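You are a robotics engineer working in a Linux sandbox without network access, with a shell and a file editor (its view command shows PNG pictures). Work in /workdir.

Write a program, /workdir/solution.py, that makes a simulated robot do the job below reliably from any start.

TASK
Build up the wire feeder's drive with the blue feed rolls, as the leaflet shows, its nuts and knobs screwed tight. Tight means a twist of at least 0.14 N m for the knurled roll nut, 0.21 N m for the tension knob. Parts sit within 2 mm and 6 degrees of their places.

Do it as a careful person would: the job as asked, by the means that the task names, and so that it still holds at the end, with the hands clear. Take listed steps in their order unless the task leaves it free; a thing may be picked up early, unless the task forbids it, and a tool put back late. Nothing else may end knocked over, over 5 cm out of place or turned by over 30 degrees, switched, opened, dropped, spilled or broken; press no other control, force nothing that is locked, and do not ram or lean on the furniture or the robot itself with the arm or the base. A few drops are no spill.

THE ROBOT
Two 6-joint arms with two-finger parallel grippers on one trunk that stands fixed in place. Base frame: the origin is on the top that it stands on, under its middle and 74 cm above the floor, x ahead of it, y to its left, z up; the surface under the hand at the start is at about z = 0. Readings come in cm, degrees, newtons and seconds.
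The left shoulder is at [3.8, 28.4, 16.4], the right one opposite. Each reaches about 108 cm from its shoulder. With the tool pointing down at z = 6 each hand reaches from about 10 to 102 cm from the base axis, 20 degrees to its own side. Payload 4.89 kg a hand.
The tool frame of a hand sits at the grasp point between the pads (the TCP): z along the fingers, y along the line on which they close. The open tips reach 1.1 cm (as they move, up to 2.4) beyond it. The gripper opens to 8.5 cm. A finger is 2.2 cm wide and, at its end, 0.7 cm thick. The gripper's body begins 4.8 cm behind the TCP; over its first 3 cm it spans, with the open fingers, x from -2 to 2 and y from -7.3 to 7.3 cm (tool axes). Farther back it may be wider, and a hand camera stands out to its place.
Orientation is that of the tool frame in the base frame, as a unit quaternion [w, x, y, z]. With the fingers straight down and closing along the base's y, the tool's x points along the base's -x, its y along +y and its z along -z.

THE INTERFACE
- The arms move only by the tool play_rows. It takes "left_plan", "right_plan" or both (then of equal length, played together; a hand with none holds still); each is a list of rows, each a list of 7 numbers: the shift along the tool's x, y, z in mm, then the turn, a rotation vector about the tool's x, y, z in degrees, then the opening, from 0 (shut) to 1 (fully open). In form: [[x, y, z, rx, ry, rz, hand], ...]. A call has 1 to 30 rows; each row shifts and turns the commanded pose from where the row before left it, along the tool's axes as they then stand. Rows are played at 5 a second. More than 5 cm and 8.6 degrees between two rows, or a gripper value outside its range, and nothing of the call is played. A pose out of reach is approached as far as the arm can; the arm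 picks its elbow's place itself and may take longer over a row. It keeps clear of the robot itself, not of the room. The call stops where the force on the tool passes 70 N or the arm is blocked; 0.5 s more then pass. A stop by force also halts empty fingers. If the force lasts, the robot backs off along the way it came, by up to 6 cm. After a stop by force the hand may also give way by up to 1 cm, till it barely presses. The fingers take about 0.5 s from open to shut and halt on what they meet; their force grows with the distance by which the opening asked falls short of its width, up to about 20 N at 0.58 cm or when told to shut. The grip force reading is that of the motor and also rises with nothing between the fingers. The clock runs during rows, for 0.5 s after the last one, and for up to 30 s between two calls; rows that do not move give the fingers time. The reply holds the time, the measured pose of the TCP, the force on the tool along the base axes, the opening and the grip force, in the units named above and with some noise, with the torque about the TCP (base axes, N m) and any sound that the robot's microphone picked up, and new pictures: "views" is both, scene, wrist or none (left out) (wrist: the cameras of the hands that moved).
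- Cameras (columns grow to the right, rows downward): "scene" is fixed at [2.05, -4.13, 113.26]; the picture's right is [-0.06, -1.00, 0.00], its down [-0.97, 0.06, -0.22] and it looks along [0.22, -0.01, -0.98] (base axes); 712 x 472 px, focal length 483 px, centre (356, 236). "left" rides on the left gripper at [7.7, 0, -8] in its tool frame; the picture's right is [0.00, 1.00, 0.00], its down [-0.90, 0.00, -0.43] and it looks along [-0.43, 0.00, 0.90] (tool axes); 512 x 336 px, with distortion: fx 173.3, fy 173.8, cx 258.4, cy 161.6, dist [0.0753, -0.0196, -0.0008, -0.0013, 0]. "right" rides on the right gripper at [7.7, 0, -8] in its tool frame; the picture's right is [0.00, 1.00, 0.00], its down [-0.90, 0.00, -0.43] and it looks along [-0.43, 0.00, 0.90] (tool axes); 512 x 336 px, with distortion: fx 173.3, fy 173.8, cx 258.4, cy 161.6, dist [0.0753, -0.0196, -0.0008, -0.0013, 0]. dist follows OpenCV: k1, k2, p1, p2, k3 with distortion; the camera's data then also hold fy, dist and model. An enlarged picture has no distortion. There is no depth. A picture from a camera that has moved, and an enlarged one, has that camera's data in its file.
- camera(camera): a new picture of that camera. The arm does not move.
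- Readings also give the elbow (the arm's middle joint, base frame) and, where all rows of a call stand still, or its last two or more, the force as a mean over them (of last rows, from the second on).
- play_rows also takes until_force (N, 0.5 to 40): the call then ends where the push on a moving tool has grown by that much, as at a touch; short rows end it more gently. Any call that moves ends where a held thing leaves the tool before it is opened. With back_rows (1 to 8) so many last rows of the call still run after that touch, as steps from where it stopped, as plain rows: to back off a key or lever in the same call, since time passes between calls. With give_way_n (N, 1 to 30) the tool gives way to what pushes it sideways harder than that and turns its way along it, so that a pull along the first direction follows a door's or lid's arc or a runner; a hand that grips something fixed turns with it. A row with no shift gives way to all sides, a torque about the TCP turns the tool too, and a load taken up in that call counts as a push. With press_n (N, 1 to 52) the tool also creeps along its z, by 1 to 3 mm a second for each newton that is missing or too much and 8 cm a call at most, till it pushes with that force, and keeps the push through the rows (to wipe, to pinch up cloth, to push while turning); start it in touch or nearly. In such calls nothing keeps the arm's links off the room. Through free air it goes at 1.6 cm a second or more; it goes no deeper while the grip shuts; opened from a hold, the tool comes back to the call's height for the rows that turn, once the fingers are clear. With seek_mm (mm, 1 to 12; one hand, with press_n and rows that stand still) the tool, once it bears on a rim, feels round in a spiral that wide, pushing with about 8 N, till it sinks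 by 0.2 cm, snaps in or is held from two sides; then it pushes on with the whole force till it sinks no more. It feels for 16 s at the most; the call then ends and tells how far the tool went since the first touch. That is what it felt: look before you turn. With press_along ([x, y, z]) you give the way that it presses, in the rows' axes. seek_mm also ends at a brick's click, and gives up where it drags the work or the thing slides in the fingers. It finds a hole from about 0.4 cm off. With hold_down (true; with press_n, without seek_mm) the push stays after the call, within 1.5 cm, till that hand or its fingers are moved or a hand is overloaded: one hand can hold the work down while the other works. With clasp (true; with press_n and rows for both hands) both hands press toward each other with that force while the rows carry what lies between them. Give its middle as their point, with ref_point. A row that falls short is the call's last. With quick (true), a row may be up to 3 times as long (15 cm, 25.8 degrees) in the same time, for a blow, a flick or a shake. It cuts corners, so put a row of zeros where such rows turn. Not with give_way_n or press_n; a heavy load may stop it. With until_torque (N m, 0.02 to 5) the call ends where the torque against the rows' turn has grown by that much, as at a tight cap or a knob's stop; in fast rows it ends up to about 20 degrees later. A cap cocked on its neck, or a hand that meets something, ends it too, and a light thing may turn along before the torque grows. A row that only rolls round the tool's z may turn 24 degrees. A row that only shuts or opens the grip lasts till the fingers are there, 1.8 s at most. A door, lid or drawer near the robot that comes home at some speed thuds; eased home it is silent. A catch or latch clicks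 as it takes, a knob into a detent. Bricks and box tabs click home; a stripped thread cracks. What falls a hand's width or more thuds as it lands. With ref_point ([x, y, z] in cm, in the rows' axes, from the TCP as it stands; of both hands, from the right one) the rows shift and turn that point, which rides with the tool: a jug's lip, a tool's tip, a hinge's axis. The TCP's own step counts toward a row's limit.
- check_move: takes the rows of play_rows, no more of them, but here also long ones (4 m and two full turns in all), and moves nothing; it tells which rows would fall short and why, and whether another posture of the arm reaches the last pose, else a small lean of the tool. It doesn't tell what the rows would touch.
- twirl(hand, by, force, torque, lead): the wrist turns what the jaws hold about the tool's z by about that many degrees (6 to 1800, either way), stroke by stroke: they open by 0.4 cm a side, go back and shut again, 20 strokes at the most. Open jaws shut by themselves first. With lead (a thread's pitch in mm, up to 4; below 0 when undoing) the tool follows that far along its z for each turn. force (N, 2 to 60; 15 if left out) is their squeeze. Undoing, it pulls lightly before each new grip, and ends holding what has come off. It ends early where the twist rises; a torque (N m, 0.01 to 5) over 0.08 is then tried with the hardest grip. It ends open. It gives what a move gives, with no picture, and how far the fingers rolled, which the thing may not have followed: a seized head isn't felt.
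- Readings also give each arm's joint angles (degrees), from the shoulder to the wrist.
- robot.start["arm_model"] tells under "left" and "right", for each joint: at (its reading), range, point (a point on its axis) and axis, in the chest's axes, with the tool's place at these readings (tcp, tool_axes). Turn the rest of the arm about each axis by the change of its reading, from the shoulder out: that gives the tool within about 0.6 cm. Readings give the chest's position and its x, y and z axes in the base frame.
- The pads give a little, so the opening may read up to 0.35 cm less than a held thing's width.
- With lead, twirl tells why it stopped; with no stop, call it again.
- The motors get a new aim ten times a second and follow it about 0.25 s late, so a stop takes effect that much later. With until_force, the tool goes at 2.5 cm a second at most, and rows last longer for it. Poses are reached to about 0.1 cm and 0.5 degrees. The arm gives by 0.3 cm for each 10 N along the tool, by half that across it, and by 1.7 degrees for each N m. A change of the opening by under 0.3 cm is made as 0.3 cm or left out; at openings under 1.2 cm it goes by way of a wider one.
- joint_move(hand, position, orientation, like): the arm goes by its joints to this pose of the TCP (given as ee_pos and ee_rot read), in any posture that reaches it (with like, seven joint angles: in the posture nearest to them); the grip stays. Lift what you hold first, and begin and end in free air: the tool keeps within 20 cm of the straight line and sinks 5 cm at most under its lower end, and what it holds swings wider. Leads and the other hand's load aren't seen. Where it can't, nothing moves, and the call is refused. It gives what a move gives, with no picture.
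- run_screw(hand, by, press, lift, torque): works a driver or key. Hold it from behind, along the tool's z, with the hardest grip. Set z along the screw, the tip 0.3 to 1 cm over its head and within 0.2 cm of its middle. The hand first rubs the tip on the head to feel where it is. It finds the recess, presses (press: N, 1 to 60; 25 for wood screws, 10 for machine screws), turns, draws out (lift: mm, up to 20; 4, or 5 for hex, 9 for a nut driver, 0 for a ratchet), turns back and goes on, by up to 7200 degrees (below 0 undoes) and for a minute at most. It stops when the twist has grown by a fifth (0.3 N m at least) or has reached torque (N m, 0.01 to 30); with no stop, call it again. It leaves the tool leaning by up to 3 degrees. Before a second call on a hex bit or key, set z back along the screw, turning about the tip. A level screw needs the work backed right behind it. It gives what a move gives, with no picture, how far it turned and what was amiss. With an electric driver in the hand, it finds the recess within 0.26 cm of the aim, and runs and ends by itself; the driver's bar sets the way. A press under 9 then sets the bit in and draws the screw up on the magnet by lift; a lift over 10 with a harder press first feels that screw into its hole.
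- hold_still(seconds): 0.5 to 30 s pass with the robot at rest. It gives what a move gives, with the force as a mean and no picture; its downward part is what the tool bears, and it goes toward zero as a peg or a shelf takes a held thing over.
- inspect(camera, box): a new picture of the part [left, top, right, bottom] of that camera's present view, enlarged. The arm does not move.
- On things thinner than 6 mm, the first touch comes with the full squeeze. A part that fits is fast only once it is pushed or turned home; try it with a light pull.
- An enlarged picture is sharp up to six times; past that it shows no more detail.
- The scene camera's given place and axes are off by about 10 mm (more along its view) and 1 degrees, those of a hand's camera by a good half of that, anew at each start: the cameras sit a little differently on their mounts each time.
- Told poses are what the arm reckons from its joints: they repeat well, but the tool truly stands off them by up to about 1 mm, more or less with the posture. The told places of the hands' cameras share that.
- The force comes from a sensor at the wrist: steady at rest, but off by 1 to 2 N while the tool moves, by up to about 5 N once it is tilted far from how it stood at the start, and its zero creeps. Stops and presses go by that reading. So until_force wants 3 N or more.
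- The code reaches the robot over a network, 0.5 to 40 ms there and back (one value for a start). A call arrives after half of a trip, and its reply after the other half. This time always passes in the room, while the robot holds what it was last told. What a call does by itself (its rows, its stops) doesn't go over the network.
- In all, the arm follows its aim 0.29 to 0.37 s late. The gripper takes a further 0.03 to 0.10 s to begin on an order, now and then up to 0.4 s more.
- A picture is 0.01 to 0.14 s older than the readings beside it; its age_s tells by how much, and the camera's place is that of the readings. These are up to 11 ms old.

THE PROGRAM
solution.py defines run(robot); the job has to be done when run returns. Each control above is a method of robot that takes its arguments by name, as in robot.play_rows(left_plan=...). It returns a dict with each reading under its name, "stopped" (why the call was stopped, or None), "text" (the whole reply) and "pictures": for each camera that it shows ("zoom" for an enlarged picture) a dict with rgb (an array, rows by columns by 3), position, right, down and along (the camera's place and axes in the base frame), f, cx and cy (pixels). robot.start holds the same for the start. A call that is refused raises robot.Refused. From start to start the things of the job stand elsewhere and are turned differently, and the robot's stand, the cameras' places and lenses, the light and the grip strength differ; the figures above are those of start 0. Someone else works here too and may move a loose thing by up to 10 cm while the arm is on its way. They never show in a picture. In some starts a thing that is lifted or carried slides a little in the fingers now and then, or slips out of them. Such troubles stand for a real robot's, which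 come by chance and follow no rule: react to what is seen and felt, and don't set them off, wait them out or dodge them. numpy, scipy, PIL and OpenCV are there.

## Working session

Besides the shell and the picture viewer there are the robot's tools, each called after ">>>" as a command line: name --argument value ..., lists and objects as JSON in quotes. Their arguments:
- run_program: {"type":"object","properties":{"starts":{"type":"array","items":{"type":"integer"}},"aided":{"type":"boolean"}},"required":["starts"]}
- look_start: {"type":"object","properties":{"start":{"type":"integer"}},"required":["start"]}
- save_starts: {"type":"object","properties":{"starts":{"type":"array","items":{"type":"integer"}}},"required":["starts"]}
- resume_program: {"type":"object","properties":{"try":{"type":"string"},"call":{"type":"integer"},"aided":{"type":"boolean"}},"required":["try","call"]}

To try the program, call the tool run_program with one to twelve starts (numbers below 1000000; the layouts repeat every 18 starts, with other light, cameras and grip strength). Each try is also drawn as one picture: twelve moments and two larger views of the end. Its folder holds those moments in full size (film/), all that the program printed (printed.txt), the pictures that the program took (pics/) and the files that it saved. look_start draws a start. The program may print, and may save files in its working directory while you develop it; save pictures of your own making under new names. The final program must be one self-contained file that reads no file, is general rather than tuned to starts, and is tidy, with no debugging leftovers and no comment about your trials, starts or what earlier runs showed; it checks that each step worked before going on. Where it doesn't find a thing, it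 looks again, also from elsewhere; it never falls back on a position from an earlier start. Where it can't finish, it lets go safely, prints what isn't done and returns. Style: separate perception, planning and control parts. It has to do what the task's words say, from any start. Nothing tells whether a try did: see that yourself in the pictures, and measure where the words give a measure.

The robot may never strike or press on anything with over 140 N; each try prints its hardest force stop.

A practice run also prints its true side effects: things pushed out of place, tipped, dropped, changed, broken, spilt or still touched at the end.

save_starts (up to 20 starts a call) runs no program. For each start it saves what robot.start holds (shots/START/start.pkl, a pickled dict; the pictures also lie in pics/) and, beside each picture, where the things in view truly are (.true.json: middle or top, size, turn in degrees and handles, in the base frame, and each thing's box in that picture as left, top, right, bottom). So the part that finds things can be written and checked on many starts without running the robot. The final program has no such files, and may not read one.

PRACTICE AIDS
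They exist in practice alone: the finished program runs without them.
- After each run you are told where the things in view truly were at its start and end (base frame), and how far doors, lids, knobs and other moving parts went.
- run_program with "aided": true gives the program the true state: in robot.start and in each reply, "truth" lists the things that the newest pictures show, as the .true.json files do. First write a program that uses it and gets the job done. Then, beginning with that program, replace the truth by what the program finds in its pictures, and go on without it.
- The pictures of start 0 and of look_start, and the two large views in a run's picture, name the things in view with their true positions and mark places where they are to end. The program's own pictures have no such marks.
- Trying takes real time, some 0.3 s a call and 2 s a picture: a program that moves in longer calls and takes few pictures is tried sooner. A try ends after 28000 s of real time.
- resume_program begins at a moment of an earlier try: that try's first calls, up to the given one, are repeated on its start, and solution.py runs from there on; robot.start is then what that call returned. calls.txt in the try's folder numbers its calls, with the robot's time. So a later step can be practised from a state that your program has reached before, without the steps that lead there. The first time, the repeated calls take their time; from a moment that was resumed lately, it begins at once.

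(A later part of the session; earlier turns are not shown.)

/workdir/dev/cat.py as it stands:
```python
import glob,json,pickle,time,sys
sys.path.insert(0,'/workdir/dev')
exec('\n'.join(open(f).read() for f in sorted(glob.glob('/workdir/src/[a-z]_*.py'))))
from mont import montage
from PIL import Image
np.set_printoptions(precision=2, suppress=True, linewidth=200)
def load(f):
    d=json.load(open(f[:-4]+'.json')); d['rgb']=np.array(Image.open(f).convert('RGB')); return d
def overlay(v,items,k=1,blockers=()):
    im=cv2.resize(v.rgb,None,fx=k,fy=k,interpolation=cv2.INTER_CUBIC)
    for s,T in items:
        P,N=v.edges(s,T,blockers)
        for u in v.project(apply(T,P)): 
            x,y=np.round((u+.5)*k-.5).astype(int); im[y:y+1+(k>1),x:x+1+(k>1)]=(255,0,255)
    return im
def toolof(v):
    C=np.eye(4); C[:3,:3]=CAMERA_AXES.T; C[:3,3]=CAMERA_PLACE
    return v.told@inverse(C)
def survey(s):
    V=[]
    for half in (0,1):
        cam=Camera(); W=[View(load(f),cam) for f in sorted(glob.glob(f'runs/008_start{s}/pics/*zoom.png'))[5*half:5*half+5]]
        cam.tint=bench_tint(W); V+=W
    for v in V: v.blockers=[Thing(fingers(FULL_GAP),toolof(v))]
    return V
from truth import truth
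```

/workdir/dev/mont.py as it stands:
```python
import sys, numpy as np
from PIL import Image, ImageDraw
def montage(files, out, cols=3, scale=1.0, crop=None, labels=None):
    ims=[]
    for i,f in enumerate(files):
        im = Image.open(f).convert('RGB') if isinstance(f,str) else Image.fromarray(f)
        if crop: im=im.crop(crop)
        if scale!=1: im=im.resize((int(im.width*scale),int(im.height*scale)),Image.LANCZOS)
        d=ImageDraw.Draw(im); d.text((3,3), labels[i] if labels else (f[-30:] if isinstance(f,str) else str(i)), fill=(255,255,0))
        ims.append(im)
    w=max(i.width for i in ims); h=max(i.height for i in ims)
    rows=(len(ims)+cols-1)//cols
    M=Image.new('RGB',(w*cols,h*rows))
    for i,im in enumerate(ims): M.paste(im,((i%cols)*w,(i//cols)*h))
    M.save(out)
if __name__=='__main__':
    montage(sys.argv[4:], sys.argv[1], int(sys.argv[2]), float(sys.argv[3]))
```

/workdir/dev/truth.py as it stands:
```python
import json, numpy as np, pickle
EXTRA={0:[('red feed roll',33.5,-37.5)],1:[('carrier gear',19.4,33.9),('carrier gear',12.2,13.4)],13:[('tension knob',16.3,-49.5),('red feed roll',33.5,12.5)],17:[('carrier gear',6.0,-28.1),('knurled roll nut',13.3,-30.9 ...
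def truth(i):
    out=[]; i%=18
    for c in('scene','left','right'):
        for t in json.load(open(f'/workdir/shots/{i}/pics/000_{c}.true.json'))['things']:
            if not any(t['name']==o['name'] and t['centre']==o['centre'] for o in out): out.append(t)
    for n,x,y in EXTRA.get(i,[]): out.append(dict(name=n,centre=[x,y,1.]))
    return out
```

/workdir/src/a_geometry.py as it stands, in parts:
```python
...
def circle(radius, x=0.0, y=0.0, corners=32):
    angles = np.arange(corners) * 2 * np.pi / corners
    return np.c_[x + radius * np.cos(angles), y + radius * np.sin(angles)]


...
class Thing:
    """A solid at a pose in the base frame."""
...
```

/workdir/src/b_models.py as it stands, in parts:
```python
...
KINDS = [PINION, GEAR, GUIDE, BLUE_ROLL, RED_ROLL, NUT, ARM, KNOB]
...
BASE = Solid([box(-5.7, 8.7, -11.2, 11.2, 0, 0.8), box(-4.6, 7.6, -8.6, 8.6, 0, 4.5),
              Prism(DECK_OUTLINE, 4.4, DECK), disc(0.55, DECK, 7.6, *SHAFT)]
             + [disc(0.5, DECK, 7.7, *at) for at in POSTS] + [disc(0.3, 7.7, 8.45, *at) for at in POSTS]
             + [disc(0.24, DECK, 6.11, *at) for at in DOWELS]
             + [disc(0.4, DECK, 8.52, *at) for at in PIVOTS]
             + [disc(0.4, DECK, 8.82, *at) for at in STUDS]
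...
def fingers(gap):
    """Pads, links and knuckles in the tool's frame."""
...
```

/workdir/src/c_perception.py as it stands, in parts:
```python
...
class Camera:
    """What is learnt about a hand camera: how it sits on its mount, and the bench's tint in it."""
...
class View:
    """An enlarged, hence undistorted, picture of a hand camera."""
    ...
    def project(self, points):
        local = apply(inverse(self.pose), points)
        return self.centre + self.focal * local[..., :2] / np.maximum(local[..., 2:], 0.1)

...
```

```bash
cd /workdir; wc -l src/*; cut -c1-210 runs/022_start1/log.txt | head -170
```

```text
  257 src/a_geometry.py
  205 src/b_models.py
  226 src/c_perception.py
  249 src/d_finding.py
  334 src/e_planning.py
  310 src/f_control.py
  400 src/g_job.py
 1981 total
[c2 t3 cpu0] use right
[c9 t13 cpu0]   REC? red [33.17 37.57] 0.84 red feed roll ('drive pinion', 7.9, 0) px/cm 25
[c10 t13 cpu0]   rec pale [11.21 14.48] 0.74 carrier gear [-0.09 -0.11] px/cm 33
[c11 t13 cpu0]   rec pale [19.12 33.17] 0.68 carrier gear [-0.25 -0.08] px/cm 30
[c15 t16 cpu1]   rec yellow [44.67 -2.6 ] 0.91 pressure arm [0.53 0.2 ] px/cm 22
[c16 t16 cpu1]   rec red [44.2  46.73] 0.81 tension knob [-0.04  0.26] px/cm 22
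[c17 t16 cpu1]   rec blue [41.6  23.32] 0.82 blue feed roll [0.21 0.2 ] px/cm 22
[c18 t16 cpu1]   rec dark [20.77 45.6 ] 0.57 knurled roll nut [-0.04 -0.03] px/cm 28
[c19 t16 cpu1]   rec pale [36.74 44.45] 0.62 drive pinion [-0.01  0.17] px/cm 23
[c20 t16 cpu1]   REC? pale [55.64 -2.68] 0.15 knurled roll nut ('knurled roll nut', 10.2, 0) px/cm 20
[c21 t16 cpu1]   rec dark [ 56.86 -11.77] 0.74 knurled roll nut [0.58 0.34] px/cm 20
[c25 t22 cpu2]   REC? dark [ 23.64 -15.86] 0.22 knurled roll nut ('brass wire guide', 1.0, 0) px/cm 29
[c26 t22 cpu2]   REC? dark [ 6.81 -0.53] 0.14 knurled roll nut ('brass wire guide', 22.8, 0) px/cm 23
[c27 t22 cpu2]   REC? pale [12.35 51.57] 0.05 carrier gear ('knurled roll nut', 10.2, 0) px/cm 23
[c31 t28 cpu2]   rec yellow [ 34.26 -25.68] 0.95 pressure arm [ 0.37 -0.15] px/cm 31
[c32 t28 cpu2]   rec red [ 33.76 -17.6 ] 0.88 red feed roll [ 0.26 -0.12] px/cm 31
[c33 t28 cpu2]   rec red [ 50.82 -30.86] 0.78 tension knob [0.43 0.07] px/cm 25
[c34 t28 cpu3]   REC? pale [34.96  5.53] 0.16 knurled roll nut ('pressure arm', 12.2, 0) px/cm 30
[c35 t28 cpu3]   REC? pale [63.41 41.08] 0.21 knurled roll nut ('tension knob', 20.1, 0) px/cm 23
[c36 t28 cpu3]   REC? pale [ 72.04 -41.8 ] 0.10 knurled roll nut ('tension knob', 24.4, 0) px/cm 21
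[c40 t32 cpu3]   REC? pale [ 27.99 -58.69] 0.06 knurled roll nut ('pressure arm', 34.0, 0) px/cm 33
[c41 t32 cpu3]   REC? pale [61.3  -6.74] 0.06 knurled roll nut ('knurled roll nut', 7.6, 0) px/cm 22
[c42 t32 cpu3]   REC? pale [ 71.37 -33.17] 0.10 knurled roll nut ('tension knob', 21.2, 0) px/cm 20
[c42 t32 cpu4] leaflet [61.91 17.59]
[c63 t50 cpu6] cal (array([29.09,  9.93]), 0.11) [-0.   -0.09 -0.   -0.19 -0.33  0.42]
[c63 t50 cpu6] shaft 0.1
[c63 t50 cpu6] use left
[c72 t75 cpu6]   rec blue [ 13.2  -24.26] 0.79 blue feed roll [-0.84  0.83] px/cm 32
[c76 t78 cpu7]   rec yellow [ 22.29 -14.75] 0.97 brass wire guide [-0.88  1.43] px/cm 28
[c77 t78 cpu7]   REC? yellow [43.84  0.08] 0.55 pressure arm ('pressure arm', 3.6, 0) px/cm 22
[c78 t78 cpu7]   REC? pale [22.6   1.97] 0.22 knurled roll nut ('brass wire guide', 18.6, 0) px/cm 28
[c79 t78 cpu8]   REC? dark [ 49.77 -67.12] 0.14 knurled roll nut ('tension knob', 36.4, 0) px/cm 21
[c80 t78 cpu8]   REC? dark [ 53.23 -46.96] 0.16 knurled roll nut ('tension knob', 16.5, 0) px/cm 20
[c84 t85 cpu8]   REC? yellow [ 35.67 -26.55] 0.81 pressure arm ('pressure arm', 3.4, 0) px/cm 31
[c85 t85 cpu8]   rec yellow [ 24.01 -17.66] 0.88 brass wire guide [ 1.21 -0.98] px/cm 27
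[c86 t85 cpu8]   rec blue [ 15.28 -26.32] 0.78 blue feed roll [ 1.09 -1.22] px/cm 24
[c87 t85 cpu9]   REC? pale [37.05 -2.96] 0.12 carrier gear ('pressure arm', 6.2, 0) px/cm 34
[c88 t85 cpu9]   REC? pale [28.27 -2.47] 0.13 carrier gear ('pressure arm', 15.0, 0) px/cm 29
[c89 t85 cpu9]   rec pale [13.63 11.91] 0.68 carrier gear [ 1.02 -0.86] px/cm 26
[c90 t85 cpu9]   REC? pale [ 18.64 -58.85] 0.10 knurled roll nut ('blue feed roll', 34.1, 0) px/cm 24
[c91 t85 cpu9]   REC? dark [ 13.82 -45.85] 0.16 knurled roll nut ('blue feed roll', 20.7, 0) px/cm 23
[c92 t85 cpu10]   REC? pale [4.62 4.49] 0.18 knurled roll nut ('brass wire guide', 28.0, 0) px/cm 23
[c93 t85 cpu10]   REC? pale [ 12.94 -52.44] 0.09 knurled roll nut ('blue feed roll', 27.4, 0) px/cm 23
[c97 t92 cpu10]   rec yellow [43.27 -1.32] 0.90 pressure arm [-0.77  1.11] px/cm 27
[c98 t92 cpu10]   REC? pale [35.63 21.52] 0.30 knurled roll nut ('blue feed roll', 6.0, 0) px/cm 30
[c99 t92 cpu11]   REC? pale [52.17 40.46] 0.12 knurled roll nut ('tension knob', 10.0, 0) px/cm 25
[c100 t92 cpu11]   REC? pale [51.37  6.86] 0.16 carrier gear ('pressure arm', 13.2, 0) px/cm 25
[c101 t92 cpu11]   REC? dark [ 72.34 -14.24] 0.11 knurled roll nut ('knurled roll nut', 15.6, 0) px/cm 20
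[c102 t92 cpu11]   REC? pale [ 70.68 -35.16] 0.11 knurled roll nut ('tension knob', 20.9, 0) px/cm 21
[c106 t96 cpu11]   REC? pale [31.49 22.41] 0.11 drive pinion ('blue feed roll', 9.9, 0) px/cm 32
[c107 t96 cpu11]   REC? pale [41.15  1.06] 0.19 knurled roll nut ('pressure arm', 5.0, 0) px/cm 28
[c108 t96 cpu12]   REC? pale [55.92 39.97] 0.10 drive pinion ('tension knob', 13.5, 0) px/cm 23
[c109 t96 cpu12]   REC? pale [51.41  6.87] 0.25 knurled roll nut ('pressure arm', 13.2, 0) px/cm 25
[c110 t96 cpu12]   REC? pale [71.51 47.07] 0.10 knurled roll nut ('tension knob', 27.5, 0) px/cm 20
[c110 t96 cpu12] leaflet [61.89 17.22]
[c128 t116 cpu13] cal (array([29.1 , 10.01]), -0.1) [-0.99  0.54  0.88 -0.12 -0.3   0.25]
[c128 t116 cpu13] MAP [('redroll', 33, 38), ('carrgear', 19, 34), ('tensknob', 44, 47), ('blueroll', 42, 23), ('knurnut', 21, 46), ('drivpini', 37, 45), ('knurnut', 57, -12), ('LUMP', 7, -1), ('LUMP', 12, 52), 
[c128 t116 cpu13] === STEP drive pinion
[c141 t126 cpu14]   rec red [33.5  37.59] 0.85 red feed roll [0.07 0.09] px/cm 48
[c142 t126 cpu14]   rec red [44.26 46.48] 0.61 tension knob [0.09 0.07] px/cm 46
[c143 t126 cpu14]   rec pale [37.15 44.6 ] 1.07 drive pinion [0.11 0.1 ] px/cm 47
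[c143 t126 cpu15] take drive pinion at [37.11 44.6   1.19] tilt 0 yaw 17.2 | true d[ 0.11  0.1  -0.01] tilt 0 yaw 77.0 lean 0 site 0 cost 0
[c152 t136 cpu15]   held gap 2.11 F 34.0 hold-nominal [ 0.02 -0.   -0.05 -0.03  0.11 -0.38] pictured [ 0.05 -0.06 -0.    0.46  2.07  0.34]
[c156 t142 cpu15]   slide 0.035 drive pinion at [26.71 10.08  9.87] tilt 0 yaw 30.1 | true d[ 0.11 -0.02 -0.03] tilt 0 yaw 90.0
[c161 t147 cpu15]   >>  the left tool went since the first touch: [-0.15, 0.1, -0.15]
[c163 t167 cpu15]   >>  the left tool went since the first touch: [-0.1, -0.15, -0.15]
[c164 t187 cpu15]   home False [-0.16  0.01  1.27] F [4.4, 7.2, 9.5]
[c168 t190 cpu15] set_down [45. 14.  0.] tilt 0 lean 0
[c185 t208 cpu15]   change [336.26 321.84]
[c185 t208 cpu15]   change [284.72 298.73]
[c185 t208 cpu15]   change [312.61 237.09]
[c189 t210 cpu15]   rec blue [41.47 23.1 ] 0.80 blue feed roll [0.09 0.05] px/cm 46
[c190 t210 cpu16]   REC? dark [38.82 14.74] 0.06 drive pinion ('drive pinion', 6.1, 0) px/cm 48
[c191 t210 cpu16]   rec pale [45.07 13.98] 1.05 drive pinion [0.07 0.02] px/cm 46
[c200 t216 cpu17] resolve 0.78 [44.97 14.02  1.19] drive pinion at [45.03 14.    1.2 ] tilt 1 yaw 16.2 | true d[ 0.13  0.   -0.  ] tilt 0 yaw 76.0
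[c200 t216 cpu18] take drive pinion at [45.03 14.    1.2 ] tilt 1 yaw 16.2 | true d[ 0.13  0.   -0.  ] tilt 0 yaw 76.0 lean 1 site 0 cost 0
[c209 t228 cpu18]   held gap 1.87 F 33.8 hold-nominal [ 0.03  0.    0.01  0.13  0.15 -0.09] pictured [ 0.07  0.   -0.1   0.13 -0.61  0.61]
[c213 t232 cpu18]   slide 0.027 drive pinion at [26.64  9.92  9.86] tilt 0 yaw 30.1 | true d[ 0.04  0.02 -0.04] tilt 1 yaw 90.0
[c217 t239 cpu18]   home True [ 0.04 -0.    0.01] F [-1.5, 1.8, 8.7]
[c232 t248 cpu19]   confirm 0.68 [0.01 0.02 0.02] drive pinion at [26.64 10.04  6.2 ] tilt 0 yaw -29.9 | true d[0.04 0.04 0.  ] tilt 0 yaw 90.0
[c232 t248 cpu19] === STEP carrier gear
[c236 t251 cpu19]   rec pale [12.24 13.33] 0.92 carrier gear [0.04 0.03] px/cm 47
[c236 t251 cpu20] take carrier gear at [12.24 13.43  1.31] tilt 0 yaw 1.6 | true d[0.04 0.03 0.01] tilt 0 yaw -163.0 lean 0 site 0 cost 0
[c245 t262 cpu20]   held gap 2.2 F 34.0 hold-nominal [ 0.03  0.01 -0.    0.18 -0.14  0.19] pictured [ 0.01  0.04  0.1  -0.12  2.85 -1.1 ]
[c249 t266 cpu20]   slide 0.039 carrier gear at [29.14 13.42 10.79] tilt 0 yaw 4.5 | true d[ 0.04  0.02 -0.01] tilt 0 yaw -160.0
[c253 t274 cpu20]   home True [-0.03  0.01 -0.01] F [-1.4, 1.8, 9.2]
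[c268 t284 cpu20]   confirm 0.74 [ 0.01 -0.01 -0.04] carrier gear at [29.11 13.41  6.27] tilt 0 yaw -113.9 | true d[ 0.11  0.01 -0.03] tilt 0 yaw -160.0
[c268 t284 cpu20] === STEP carrier gear
[c268 t284 cpu20] use right
[c286 t311 cpu21]   rec pale [19.41 33.85] 1.02 carrier gear [ 0.15 -0.06] px/cm 45
[c287 t311 cpu21]   REC? pale [30.39 23.92] 0.04 knurled roll nut ('blue feed roll', 11.0, 0) px/cm 44
[c288 t311 cpu21]   REC? pale [33.54 40.01] 0.08 knurled roll nut ('red feed roll', 2.5, 0) px/cm 43
[c288 t311 cpu22] take carrier gear at [19.55 33.84  1.31] tilt 0 yaw 3.5 lean 0 site 0 cost 0
[c289 t311 cpu22]   check: right hand would fall short: row 11 (row 11: the arm would meet the robot's body; short by 0.9 cm and 0.0 degrees; no clear posture reaches the last pose from here; it do
[c290 t311 cpu22]   check: right hand would fall short: row 11 (row 11: the arm would meet the robot's body; short by 0.9 cm and 0.0 degrees; no clear posture reaches the last pose from here; it do
[c290 t311 cpu22] take carrier gear at [19.55 33.84  1.31] tilt 0 yaw 3.5 lean 0 site 0 cost 0
[c291 t311 cpu22]   check: right hand would fall short: row 13 (row 13: the arm would meet the robot's body; short by 0.9 cm and 0.0 degrees; no clear posture reaches the last pose from here; it do
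[c292 t311 cpu22]   check: right hand would fall short: row 13 (row 13: the arm would meet the robot's body; short by 0.9 cm and 0.0 degrees; no clear posture reaches the last pose from here; it do
[c292 t311 cpu22] take carrier gear at [19.55 33.84  1.31] tilt 0 yaw 3.5 lean 0 site 0 cost 0
[c293 t311 cpu22]   check: right hand would fall short: row 15 (row 15: the arm would meet the robot's body; short by 0.5 cm and 0.0 degrees; no clear posture reaches the last pose from here; it do
[c294 t311 cpu22]   check: right hand would fall short: row 15 (row 15: the arm would meet the robot's body; short by 0.5 cm and 0.0 degrees; no clear posture reaches the last pose from here; it do
[c294 t311 cpu22] take carrier gear at [19.55 33.84  1.31] tilt 0 yaw 3.5 lean 0 site 0 cost 0
[c303 t324 cpu22]   held gap 2.2 F 33.8 hold-nominal [-0.    0.   -0.    0.11  0.35 -0.01] pictured [ 0.07 -0.08  0.05 -0.55  2.24  1.18]
[c307 t329 cpu22]   slide 0.065 carrier gear at [29.15  6.56 10.82] tilt 0 yaw 10.4 | true d[ 0.05 -0.14  0.02] tilt 0 yaw 25.0
[c311 t337 cpu22]   home True [-0.06 -0.01  0.01] F [-1.6, -2.7, 10.4]
[c326 t349 cpu23]   confirm 0.76 [0.02 0.01 0.07] carrier gear at [29.12  6.54  6.38] tilt 0 yaw 130.4 | true d[ 0.12 -0.06  0.08] tilt 0 yaw 25.0
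[c326 t349 cpu23] === STEP brass wire guide
[c330 t352 cpu23]   rec yellow [ 23.06 -16.5 ] 0.86 brass wire guide [ 0.1  -0.01] px/cm 37
[c331 t352 cpu23]   rec red [ 33.53 -17.55] 0.76 red feed roll [ 0.08 -0.05] px/cm 44
[c332 t352 cpu24]   REC? pale [ 33.5  -22.15] 0.17 knurled roll nut ('pressure arm', 3.0, 0) px/cm 44
[c333 t352 cpu24]   REC? pale [ 38.38 -18.9 ] 0.05 knurled roll nut ('red feed roll', 5.1, 0) px/cm 43
[c334 t352 cpu24]   REC? pale [39.91  1.28] 0.11 knurled roll nut ('pressure arm', 5.8, 0) px/cm 43
[c334 t352 cpu24] take brass wire guide at [ 23.1  -16.61   2.  ] tilt 0 yaw 102.8 | true d[ 0.1  -0.01  0.  ] tilt 0 yaw 103.0 lean 0 site 0 cost 0
[c343 t364 cpu24]   held gap 1.21 F 34.3 hold-nominal [-0.04 -0.   -0.01 -0.02  0.16  0.11] pictured [-0.15 -0.08  0.2   0.34  0.85 -0.14]
[c347 t368 cpu24]   slide 0.054 brass wire guide at [31.15  9.93  9.11] tilt 0 yaw 90.3 | true d[-0.05 -0.07  0.01] tilt 0 yaw 90.0
[c351 t374 cpu24]   home True [-0.06  0.01 -0.02] F [-3.5, -0.7, 9.9]
[c366 t385 cpu24]   confirm 0.66 [ 0.06  0.03 -0.01] brass wire guide at [31.15  9.96  6.99] tilt 0 yaw 91.4 | true d[ 0.15 -0.04 -0.01] tilt 0 yaw 90.0
[c366 t385 cpu24] === STEP blue feed roll
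[c370 t387 cpu25]   rec blue [41.47 23.04] 0.80 blue feed roll [ 0.15 -0.07] px/cm 45
[c371 t387 cpu25]   REC? dark [38.63 14.97] 0.07 drive pinion ('blue feed roll', 8.6, 0) px/cm 46
[c371 t387 cpu25] take blue feed roll at [41.55 23.03  0.7 ] tilt 0 yaw 1.6 | true d[ 0.15 -0.07  0.  ] tilt 0 yaw -77.0 lean 0 site 0 cost 0
[c380 t397 cpu26]   held gap 3.81 F 34.0 hold-nominal [ 0.04  0.   -0.01  0.11  0.03  0.21] pictured [ 0.04 -0.06 -0.06  0.21  0.04  0.06]
[c384 t401 cpu26]   slide 0.060 blue feed roll at [29.05 13.38 10.1 ] tilt 0 yaw 45.1 | true d[ 0.05 -0.02 -0.  ] tilt 0 yaw -33.0
[c388 t408 cpu26]   home True [-0.03  0.02  0.01] F [-1.7, -2.5, 9.9]
[c403 t419 cpu26]   confirm 0.70 [ 0.07 -0.04  0.01] blue feed roll at [29.16 13.29  6.91] tilt 0 yaw 2.5 | true d[ 0.06 -0.11  0.01] tilt 0 yaw -33.0
[c403 t419 cpu26] === STEP blue feed roll
[c403 t419 cpu26] use left
[c421 t446 cpu26]   rec blue [ 14.11 -25.09] 0.72 blue feed roll [0.08 0.03] px/cm 48
[c421 t446 cpu27] take blue feed roll at [ 14.18 -25.07   0.7 ] tilt 0 yaw -2.3 | true d[0.08 0.03 0.  ] tilt 0 yaw 76.0 lean 0 site 0 cost 0
[c430 t458 cpu27]   held gap 3.87 F 33.7 hold-nominal [-0.03 -0.    0.02 -0.14 -0.18 -0.26] pictured [ 0.01  0.03 -0.07 -0.12 -0.01  0.71]
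[c434 t463 cpu27]   slide 0.030 blue feed roll at [29.01  6.63 10.16] tilt 0 yaw -0.2 | true d[ 0.01  0.03 -0.04] tilt 0 yaw 78.0
[c438 t470 cpu27]   home True [ 0.    0.02 -0.01] F [-1.4, 1.8, 8.6]
[c453 t480 cpu27]   confirm 0.75 [0.05 0.01 0.01] blue feed roll at [29.14  6.62  6.91] tilt 0 yaw -1.3 | true d[0.04 0.02 0.01] tilt 0 yaw 78.0
[c453 t480 cpu27] === STEP knurled roll nut
[c457 t485 cpu28]   REC? dark [45.61 -4.76] 0.27 knurled roll nut ('pressure arm', 2.7, 0) px/cm 48
[c458 t485 cpu28]   rec dark [ 57.12 -12.78] 0.78 knurled roll nut [0.07 0.04] px/cm 47
[c458 t485 cpu29] take knurled roll nut at [ 56.87 -12.76   0.83] tilt 0 yaw 1.0 | true d[ 0.07  0.04 -0.07] tilt 0 yaw -73.0 lean 11 site 0 cost 8
[c467 t499 cpu30]   held gap 2.55 F 33.8 hold-nominal [-0.    0.01  0.05  0.2  -0.27  0.06] pictured [-0.06  0.02 -0.01 -1.57 -1.26 -5.66]
[c467 t499 cpu30] set_down [ 48.   -13.     0.05] tilt 0 lean 11
[c484 t516 cpu31]   change [ 58.69 328.79]
[c484 t516 cpu31]   change None
[c484 t516 cpu31]   change [ 29.17 271.78]
[c488 t518 cpu31]   REC? pale [44.27 -3.91] 0.18 carrier gear ('pressure arm', 1.1, 0) px/cm 48
[c489 t518 cpu31]   rec dark [ 48.23 -12.91] 0.85 knurled roll nut [ 0.07 -0.01] px/cm 47
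[c490 t518 cpu32]   REC? dark [ 50.85 -29.56] 0.17 knurled roll nut ('tension knob', 1.3, 0) px/cm 47
[c499 t525 cpu35] resolve 0.60 [ 48.07 -12.91   0.83] knurled roll nut at [ 48.08 -12.93   0.84] tilt 1 yaw 3.0 | true d[ 0.08 -0.03 -0.06] tilt 0 yaw -68.0
[c499 t525 cpu36] take knurled roll nut at [ 48.08 -12.93   0.84] tilt 1 yaw 3.0 | true d[ 0.08 -0.03 -0.06] tilt 0 yaw -68.0 lean 1 site 0 cost 0
[c508 t542 cpu36]   held gap 2.53 F 33.7 hold-nominal [-0.02  0.    0.06  0.14  0.08 -0.07] pictured [ 0.04 -0.12 -0.05 -0.71 -1.25  1.69]
[c512 t547 cpu36]   slide 0.057 knurled roll nut at [28.94 13.38 10.26] tilt 1 yaw 1.1 | true d[ 0.04 -0.02 -0.04] tilt 1 yaw -73.0
[c521 t565 cpu36]   thread True [-0.05 -0.02 -0.16] F [2.9, 2.1, -2.5]
[c563 t672 cpu36]   stroke stop roll 104 z 11.09
[c565 t674 cpu36]   tighten 0.20 zero 0.03 roll 100
[c580 t685 cpu36]   confirm 0.68 [-0.   -0.   -0.01] knurled roll nut at [29.1  13.41  8.55] tilt 0 yaw -3.1 | true d[ 0.1   0.01 -0.05] tilt 0 yaw -62.0
[c580 t685 cpu36] === STEP knurled roll nut
[c584 t688 cpu37]   rec dark [21.03 45.84] 0.73 knurled roll nut [0.09 0.08] px/cm 48
[c584 t688 cpu38] take knurled roll nut at [20.89 45.88  0.83] tilt 0 yaw 8.7 | true d[ 0.09  0.08 -0.07] tilt 0 yaw 164.0 lean 22 site 0 cost 29
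[c584 t688 cpu39] take knurled roll nut at [20.89 45.88  0.83] tilt 0 yaw 8.7 | true d[ 0.09  0.08 -0.07] tilt 0 yaw 164.0 lean 22 site 0 cost 29
[c584 t688 cpu39] take knurled roll nut at [20.89 45.88  0.83] tilt 0 yaw 8.7 | true d[ 0.09  0.08 -0.07] tilt 0 yaw 164.0 lean 22 site 0 cost 29
[c587 t692 cpu39] MISHAP Mishap the knurled roll nut is no longer where it was [23.53 46.29  6.51] gap 3.92
[c595 t699 cpu40]   rec yellow [44.43 -2.09] 0.97 pressure arm [ 0.13 -0.03] px/cm 33
[c596 t699 cpu40]   REC? pale [49.57  6.75] 0.06 knurled roll nut ('pressure arm', 12.1, 0) px/cm 30
[c603 t704 cpu40]   rec yellow [44.21 -1.41] 0.53 pressure arm [2.08 2.8 ] px/cm 23
[c604 t704 cpu40]   rec red [ 50.7  -30.69] 0.83 tension knob [ 0.12 -0.01] px/cm 21
[c608 t710 cpu41]   REC? pale [35.82 -2.34] 0.11 knurled roll nut ('pressure arm', 7.5, 0) px/cm 34
[c609 t710 cpu41]   REC? pale [ 21.48 -55.25] 0.03 drive pinion ('pressure arm', 32.3, 0) px/cm 25
[c610 t710 cpu41]   REC? pale [ 16.98 -58.24] 0.09 knurled roll nut ('pressure arm', 36.8, 0) px/cm 24
[c611 t710 cpu41]   REC? dark [ 6.8  -1.23] 0.17 knurled roll nut ('drive pinion', 22.8, 0) px/cm 23
[c612 t710 cpu42]   REC? pale [ 11.83 -50.9 ] 0.04 drive pinion ('pressure arm', 33.3, 0) px/cm 23
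[c616 t717 cpu42]   REC? dark [38.51  6.84] 0.05 knurled roll nut ('brass wire guide', 8.2, 0) px/cm 30
[c617 t717 cpu42]   REC? dark [38.78 15.66] 0.08 knurled roll nut ('brass wire guide', 9.6, 0) px/cm 30
```

```bash
cd /workdir; grep -v "REC? \(pale\|dark\).* 0\.[012]" runs/022_start1/log.txt | cut -c1-170 | sed -n '/c617\|c62/,$p' | head -50; cat >> dev/cat.py <<'EOF'
def unpack(d):
    cam=Camera(); cam.mount=d['mount']; cam.tint=d['tint']; v=View.__new__(View)
    v.rgb,v.camera,v.focal,v.centre,v.told=d['rgb'],cam,d['focal'],d['centre'],d['told']; v.size=np.array(v.rgb.shape[1::-1])
    v.blockers=[Thing(fingers(round(d['gap'],1)),p) for p in d['block']]; v.n=d['n']; return v
def dump(run): return pickle.load(open(glob.glob(f'/workdir/runs/{run}*')[0]+'/dump.pkl','rb'))
KN={k.name:k for k in KINDS}
def things(bl): return [Thing(KN[n].solid,p,KN[n]) if n else Thing(BASE,p) for n,p in bl]
EOF
python3 - <<'EOF'
import sys; sys.path.insert(0,'dev')
from cat import *
D=dump('022'); ims=[]; lab=[]
for d in D:
    if d[0]=='rec' and d[1]['n'] in (25,34,41,88,91,98,107,190,287,288,332,333,334,371,490,610,616,603):
        v=unpack(d[1]); im=v.rgb.copy(); cv2.circle(im,tuple(np.int32(v.project(d[3]))),8,(255,0,255),2); ims.append(im); lab.append('%d %s'%(v.n,d[2]))
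montage(ims,'out/a.png',6,.55,labels=lab)
EOF
```

```text
[c623 t721 cpu43]   rec dark [30.35 45.24] 0.76 knurled roll nut [0.05 0.05] px/cm 34
[c631 t725 cpu44]   rec red [33.47 37.54] 0.82 red feed roll [0.06 0.03] px/cm 46
[c632 t725 cpu45]   rec dark [30.22 45.39] 0.73 knurled roll nut [ 0.02 -0.  ] px/cm 47
[c632 t725 cpu46] take knurled roll nut at [30.12 45.4   0.83] tilt 0 yaw -0.6 | true d[ 0.02 -0.   -0.07] tilt 0 yaw 158.0 lean 11 site 0 cost 8
[c641 t738 cpu46]   held gap 2.6 F 33.4 hold-nominal [-0.03  0.    0.02  0.12  0.11  0.34] pictured [-0.02 -0.09  0.    0.04 -1.1  -0.6 ]
[c641 t738 cpu46] set_down [42.   32.    0.05] tilt 0 lean 11
[c658 t758 cpu47]   change None
[c658 t758 cpu47]   change [501.83 280.3 ]
[c658 t758 cpu47]   change [504.86 210.05]
[c663 t760 cpu47]   rec dark [42.12 32.06] 0.79 knurled roll nut [0.1  0.01] px/cm 47
[c672 t766 cpu51] resolve 0.63 [42.   32.01  0.83] knurled roll nut at [42.02 32.    0.82] tilt 0 yaw 1.8 | true d[ 0.12 -0.   -0.08] tilt 0 yaw 147.0
[c672 t766 cpu51] take knurled roll nut at [42.02 32.    0.82] tilt 0 yaw 1.8 | true d[ 0.12 -0.   -0.08] tilt 0 yaw 147.0 lean 0 site 0 cost 0
[c681 t781 cpu52]   held gap 2.55 F 33.7 hold-nominal [ 0.   -0.01  0.01 -0.28  0.23 -0.06] pictured [ 0.02 -0.09 -0.09 -0.47 -1.39 -3.74]
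[c685 t786 cpu52]   slide 0.021 knurled roll nut at [29.03  6.59 10.34] tilt 0 yaw 7.2 | true d[ 0.03 -0.01 -0.06] tilt 0 yaw 150.0
[c694 t801 cpu52]   thread True [-0.06 -0.03 -0.16] F [-1.4, -3.3, -2.2]
[c736 t905 cpu52]   stroke stop roll 99 z 11.05
[c740 t911 cpu52]   tighten 0.22 zero 0.04 roll 89
[c755 t921 cpu52]   confirm 0.68 [-0.    0.    0.01] knurled roll nut at [29.09  6.62  8.58] tilt 0 yaw 0.0 | true d[ 0.09  0.02 -0.02] tilt 0 yaw 156.0
[c755 t921 cpu52] === STEP pressure arm
[c759 t925 cpu53]   rec yellow [43.98 -2.44] 1.03 pressure arm [ 0.13 -0.  ] px/cm 39
[c764 t927 cpu53]   rec yellow [43.99 -2.46] 1.03 pressure arm [ 0.13 -0.01] px/cm 39
[c769 t929 cpu54]   rec yellow [43.99 -2.46] 1.03 pressure arm [ 0.13 -0.01] px/cm 39
[c774 t931 cpu55]   rec yellow [43.99 -2.46] 1.03 pressure arm [ 0.14 -0.  ] px/cm 39
[c779 t933 cpu56]   rec yellow [43.99 -2.46] 1.02 pressure arm [ 0.14 -0.  ] px/cm 39
[c785 t935 cpu57]   rec yellow [43.99 -2.46] 1.02 pressure arm [ 0.14 -0.  ] px/cm 39
[c791 t937 cpu58]   rec yellow [43.99 -2.46] 1.04 pressure arm [ 0.13 -0.01] px/cm 39
[c796 t939 cpu58]   rec yellow [43.99 -2.46] 1.04 pressure arm [ 0.13 -0.01] px/cm 39
[c801 t941 cpu59]   rec yellow [43.99 -2.44] 1.05 pressure arm [ 0.13 -0.  ] px/cm 39
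[c806 t943 cpu60]   rec yellow [43.97 -2.43] 1.05 pressure arm [0.12 0.02] px/cm 39
[c811 t945 cpu61]   rec yellow [43.98 -2.46] 1.03 pressure arm [ 0.14 -0.01] px/cm 39
[c816 t947 cpu61]   rec yellow [43.99 -2.44] 1.04 pressure arm [0.15 0.01] px/cm 39
[c822 t949 cpu62]   rec yellow [43.99 -2.46] 1.04 pressure arm [0.13 0.  ] px/cm 39
[c827 t951 cpu63]   rec yellow [43.97 -2.45] 1.03 pressure arm [0.12 0.  ] px/cm 39
[c832 t953 cpu64]   rec yellow [43.98 -2.45] 1.03 pressure arm [0.13 0.  ] px/cm 39
[c837 t955 cpu64]   rec yellow [43.98 -2.45] 1.03 pressure arm [ 0.13 -0.  ] px/cm 39
[c842 t962 cpu65] END
```

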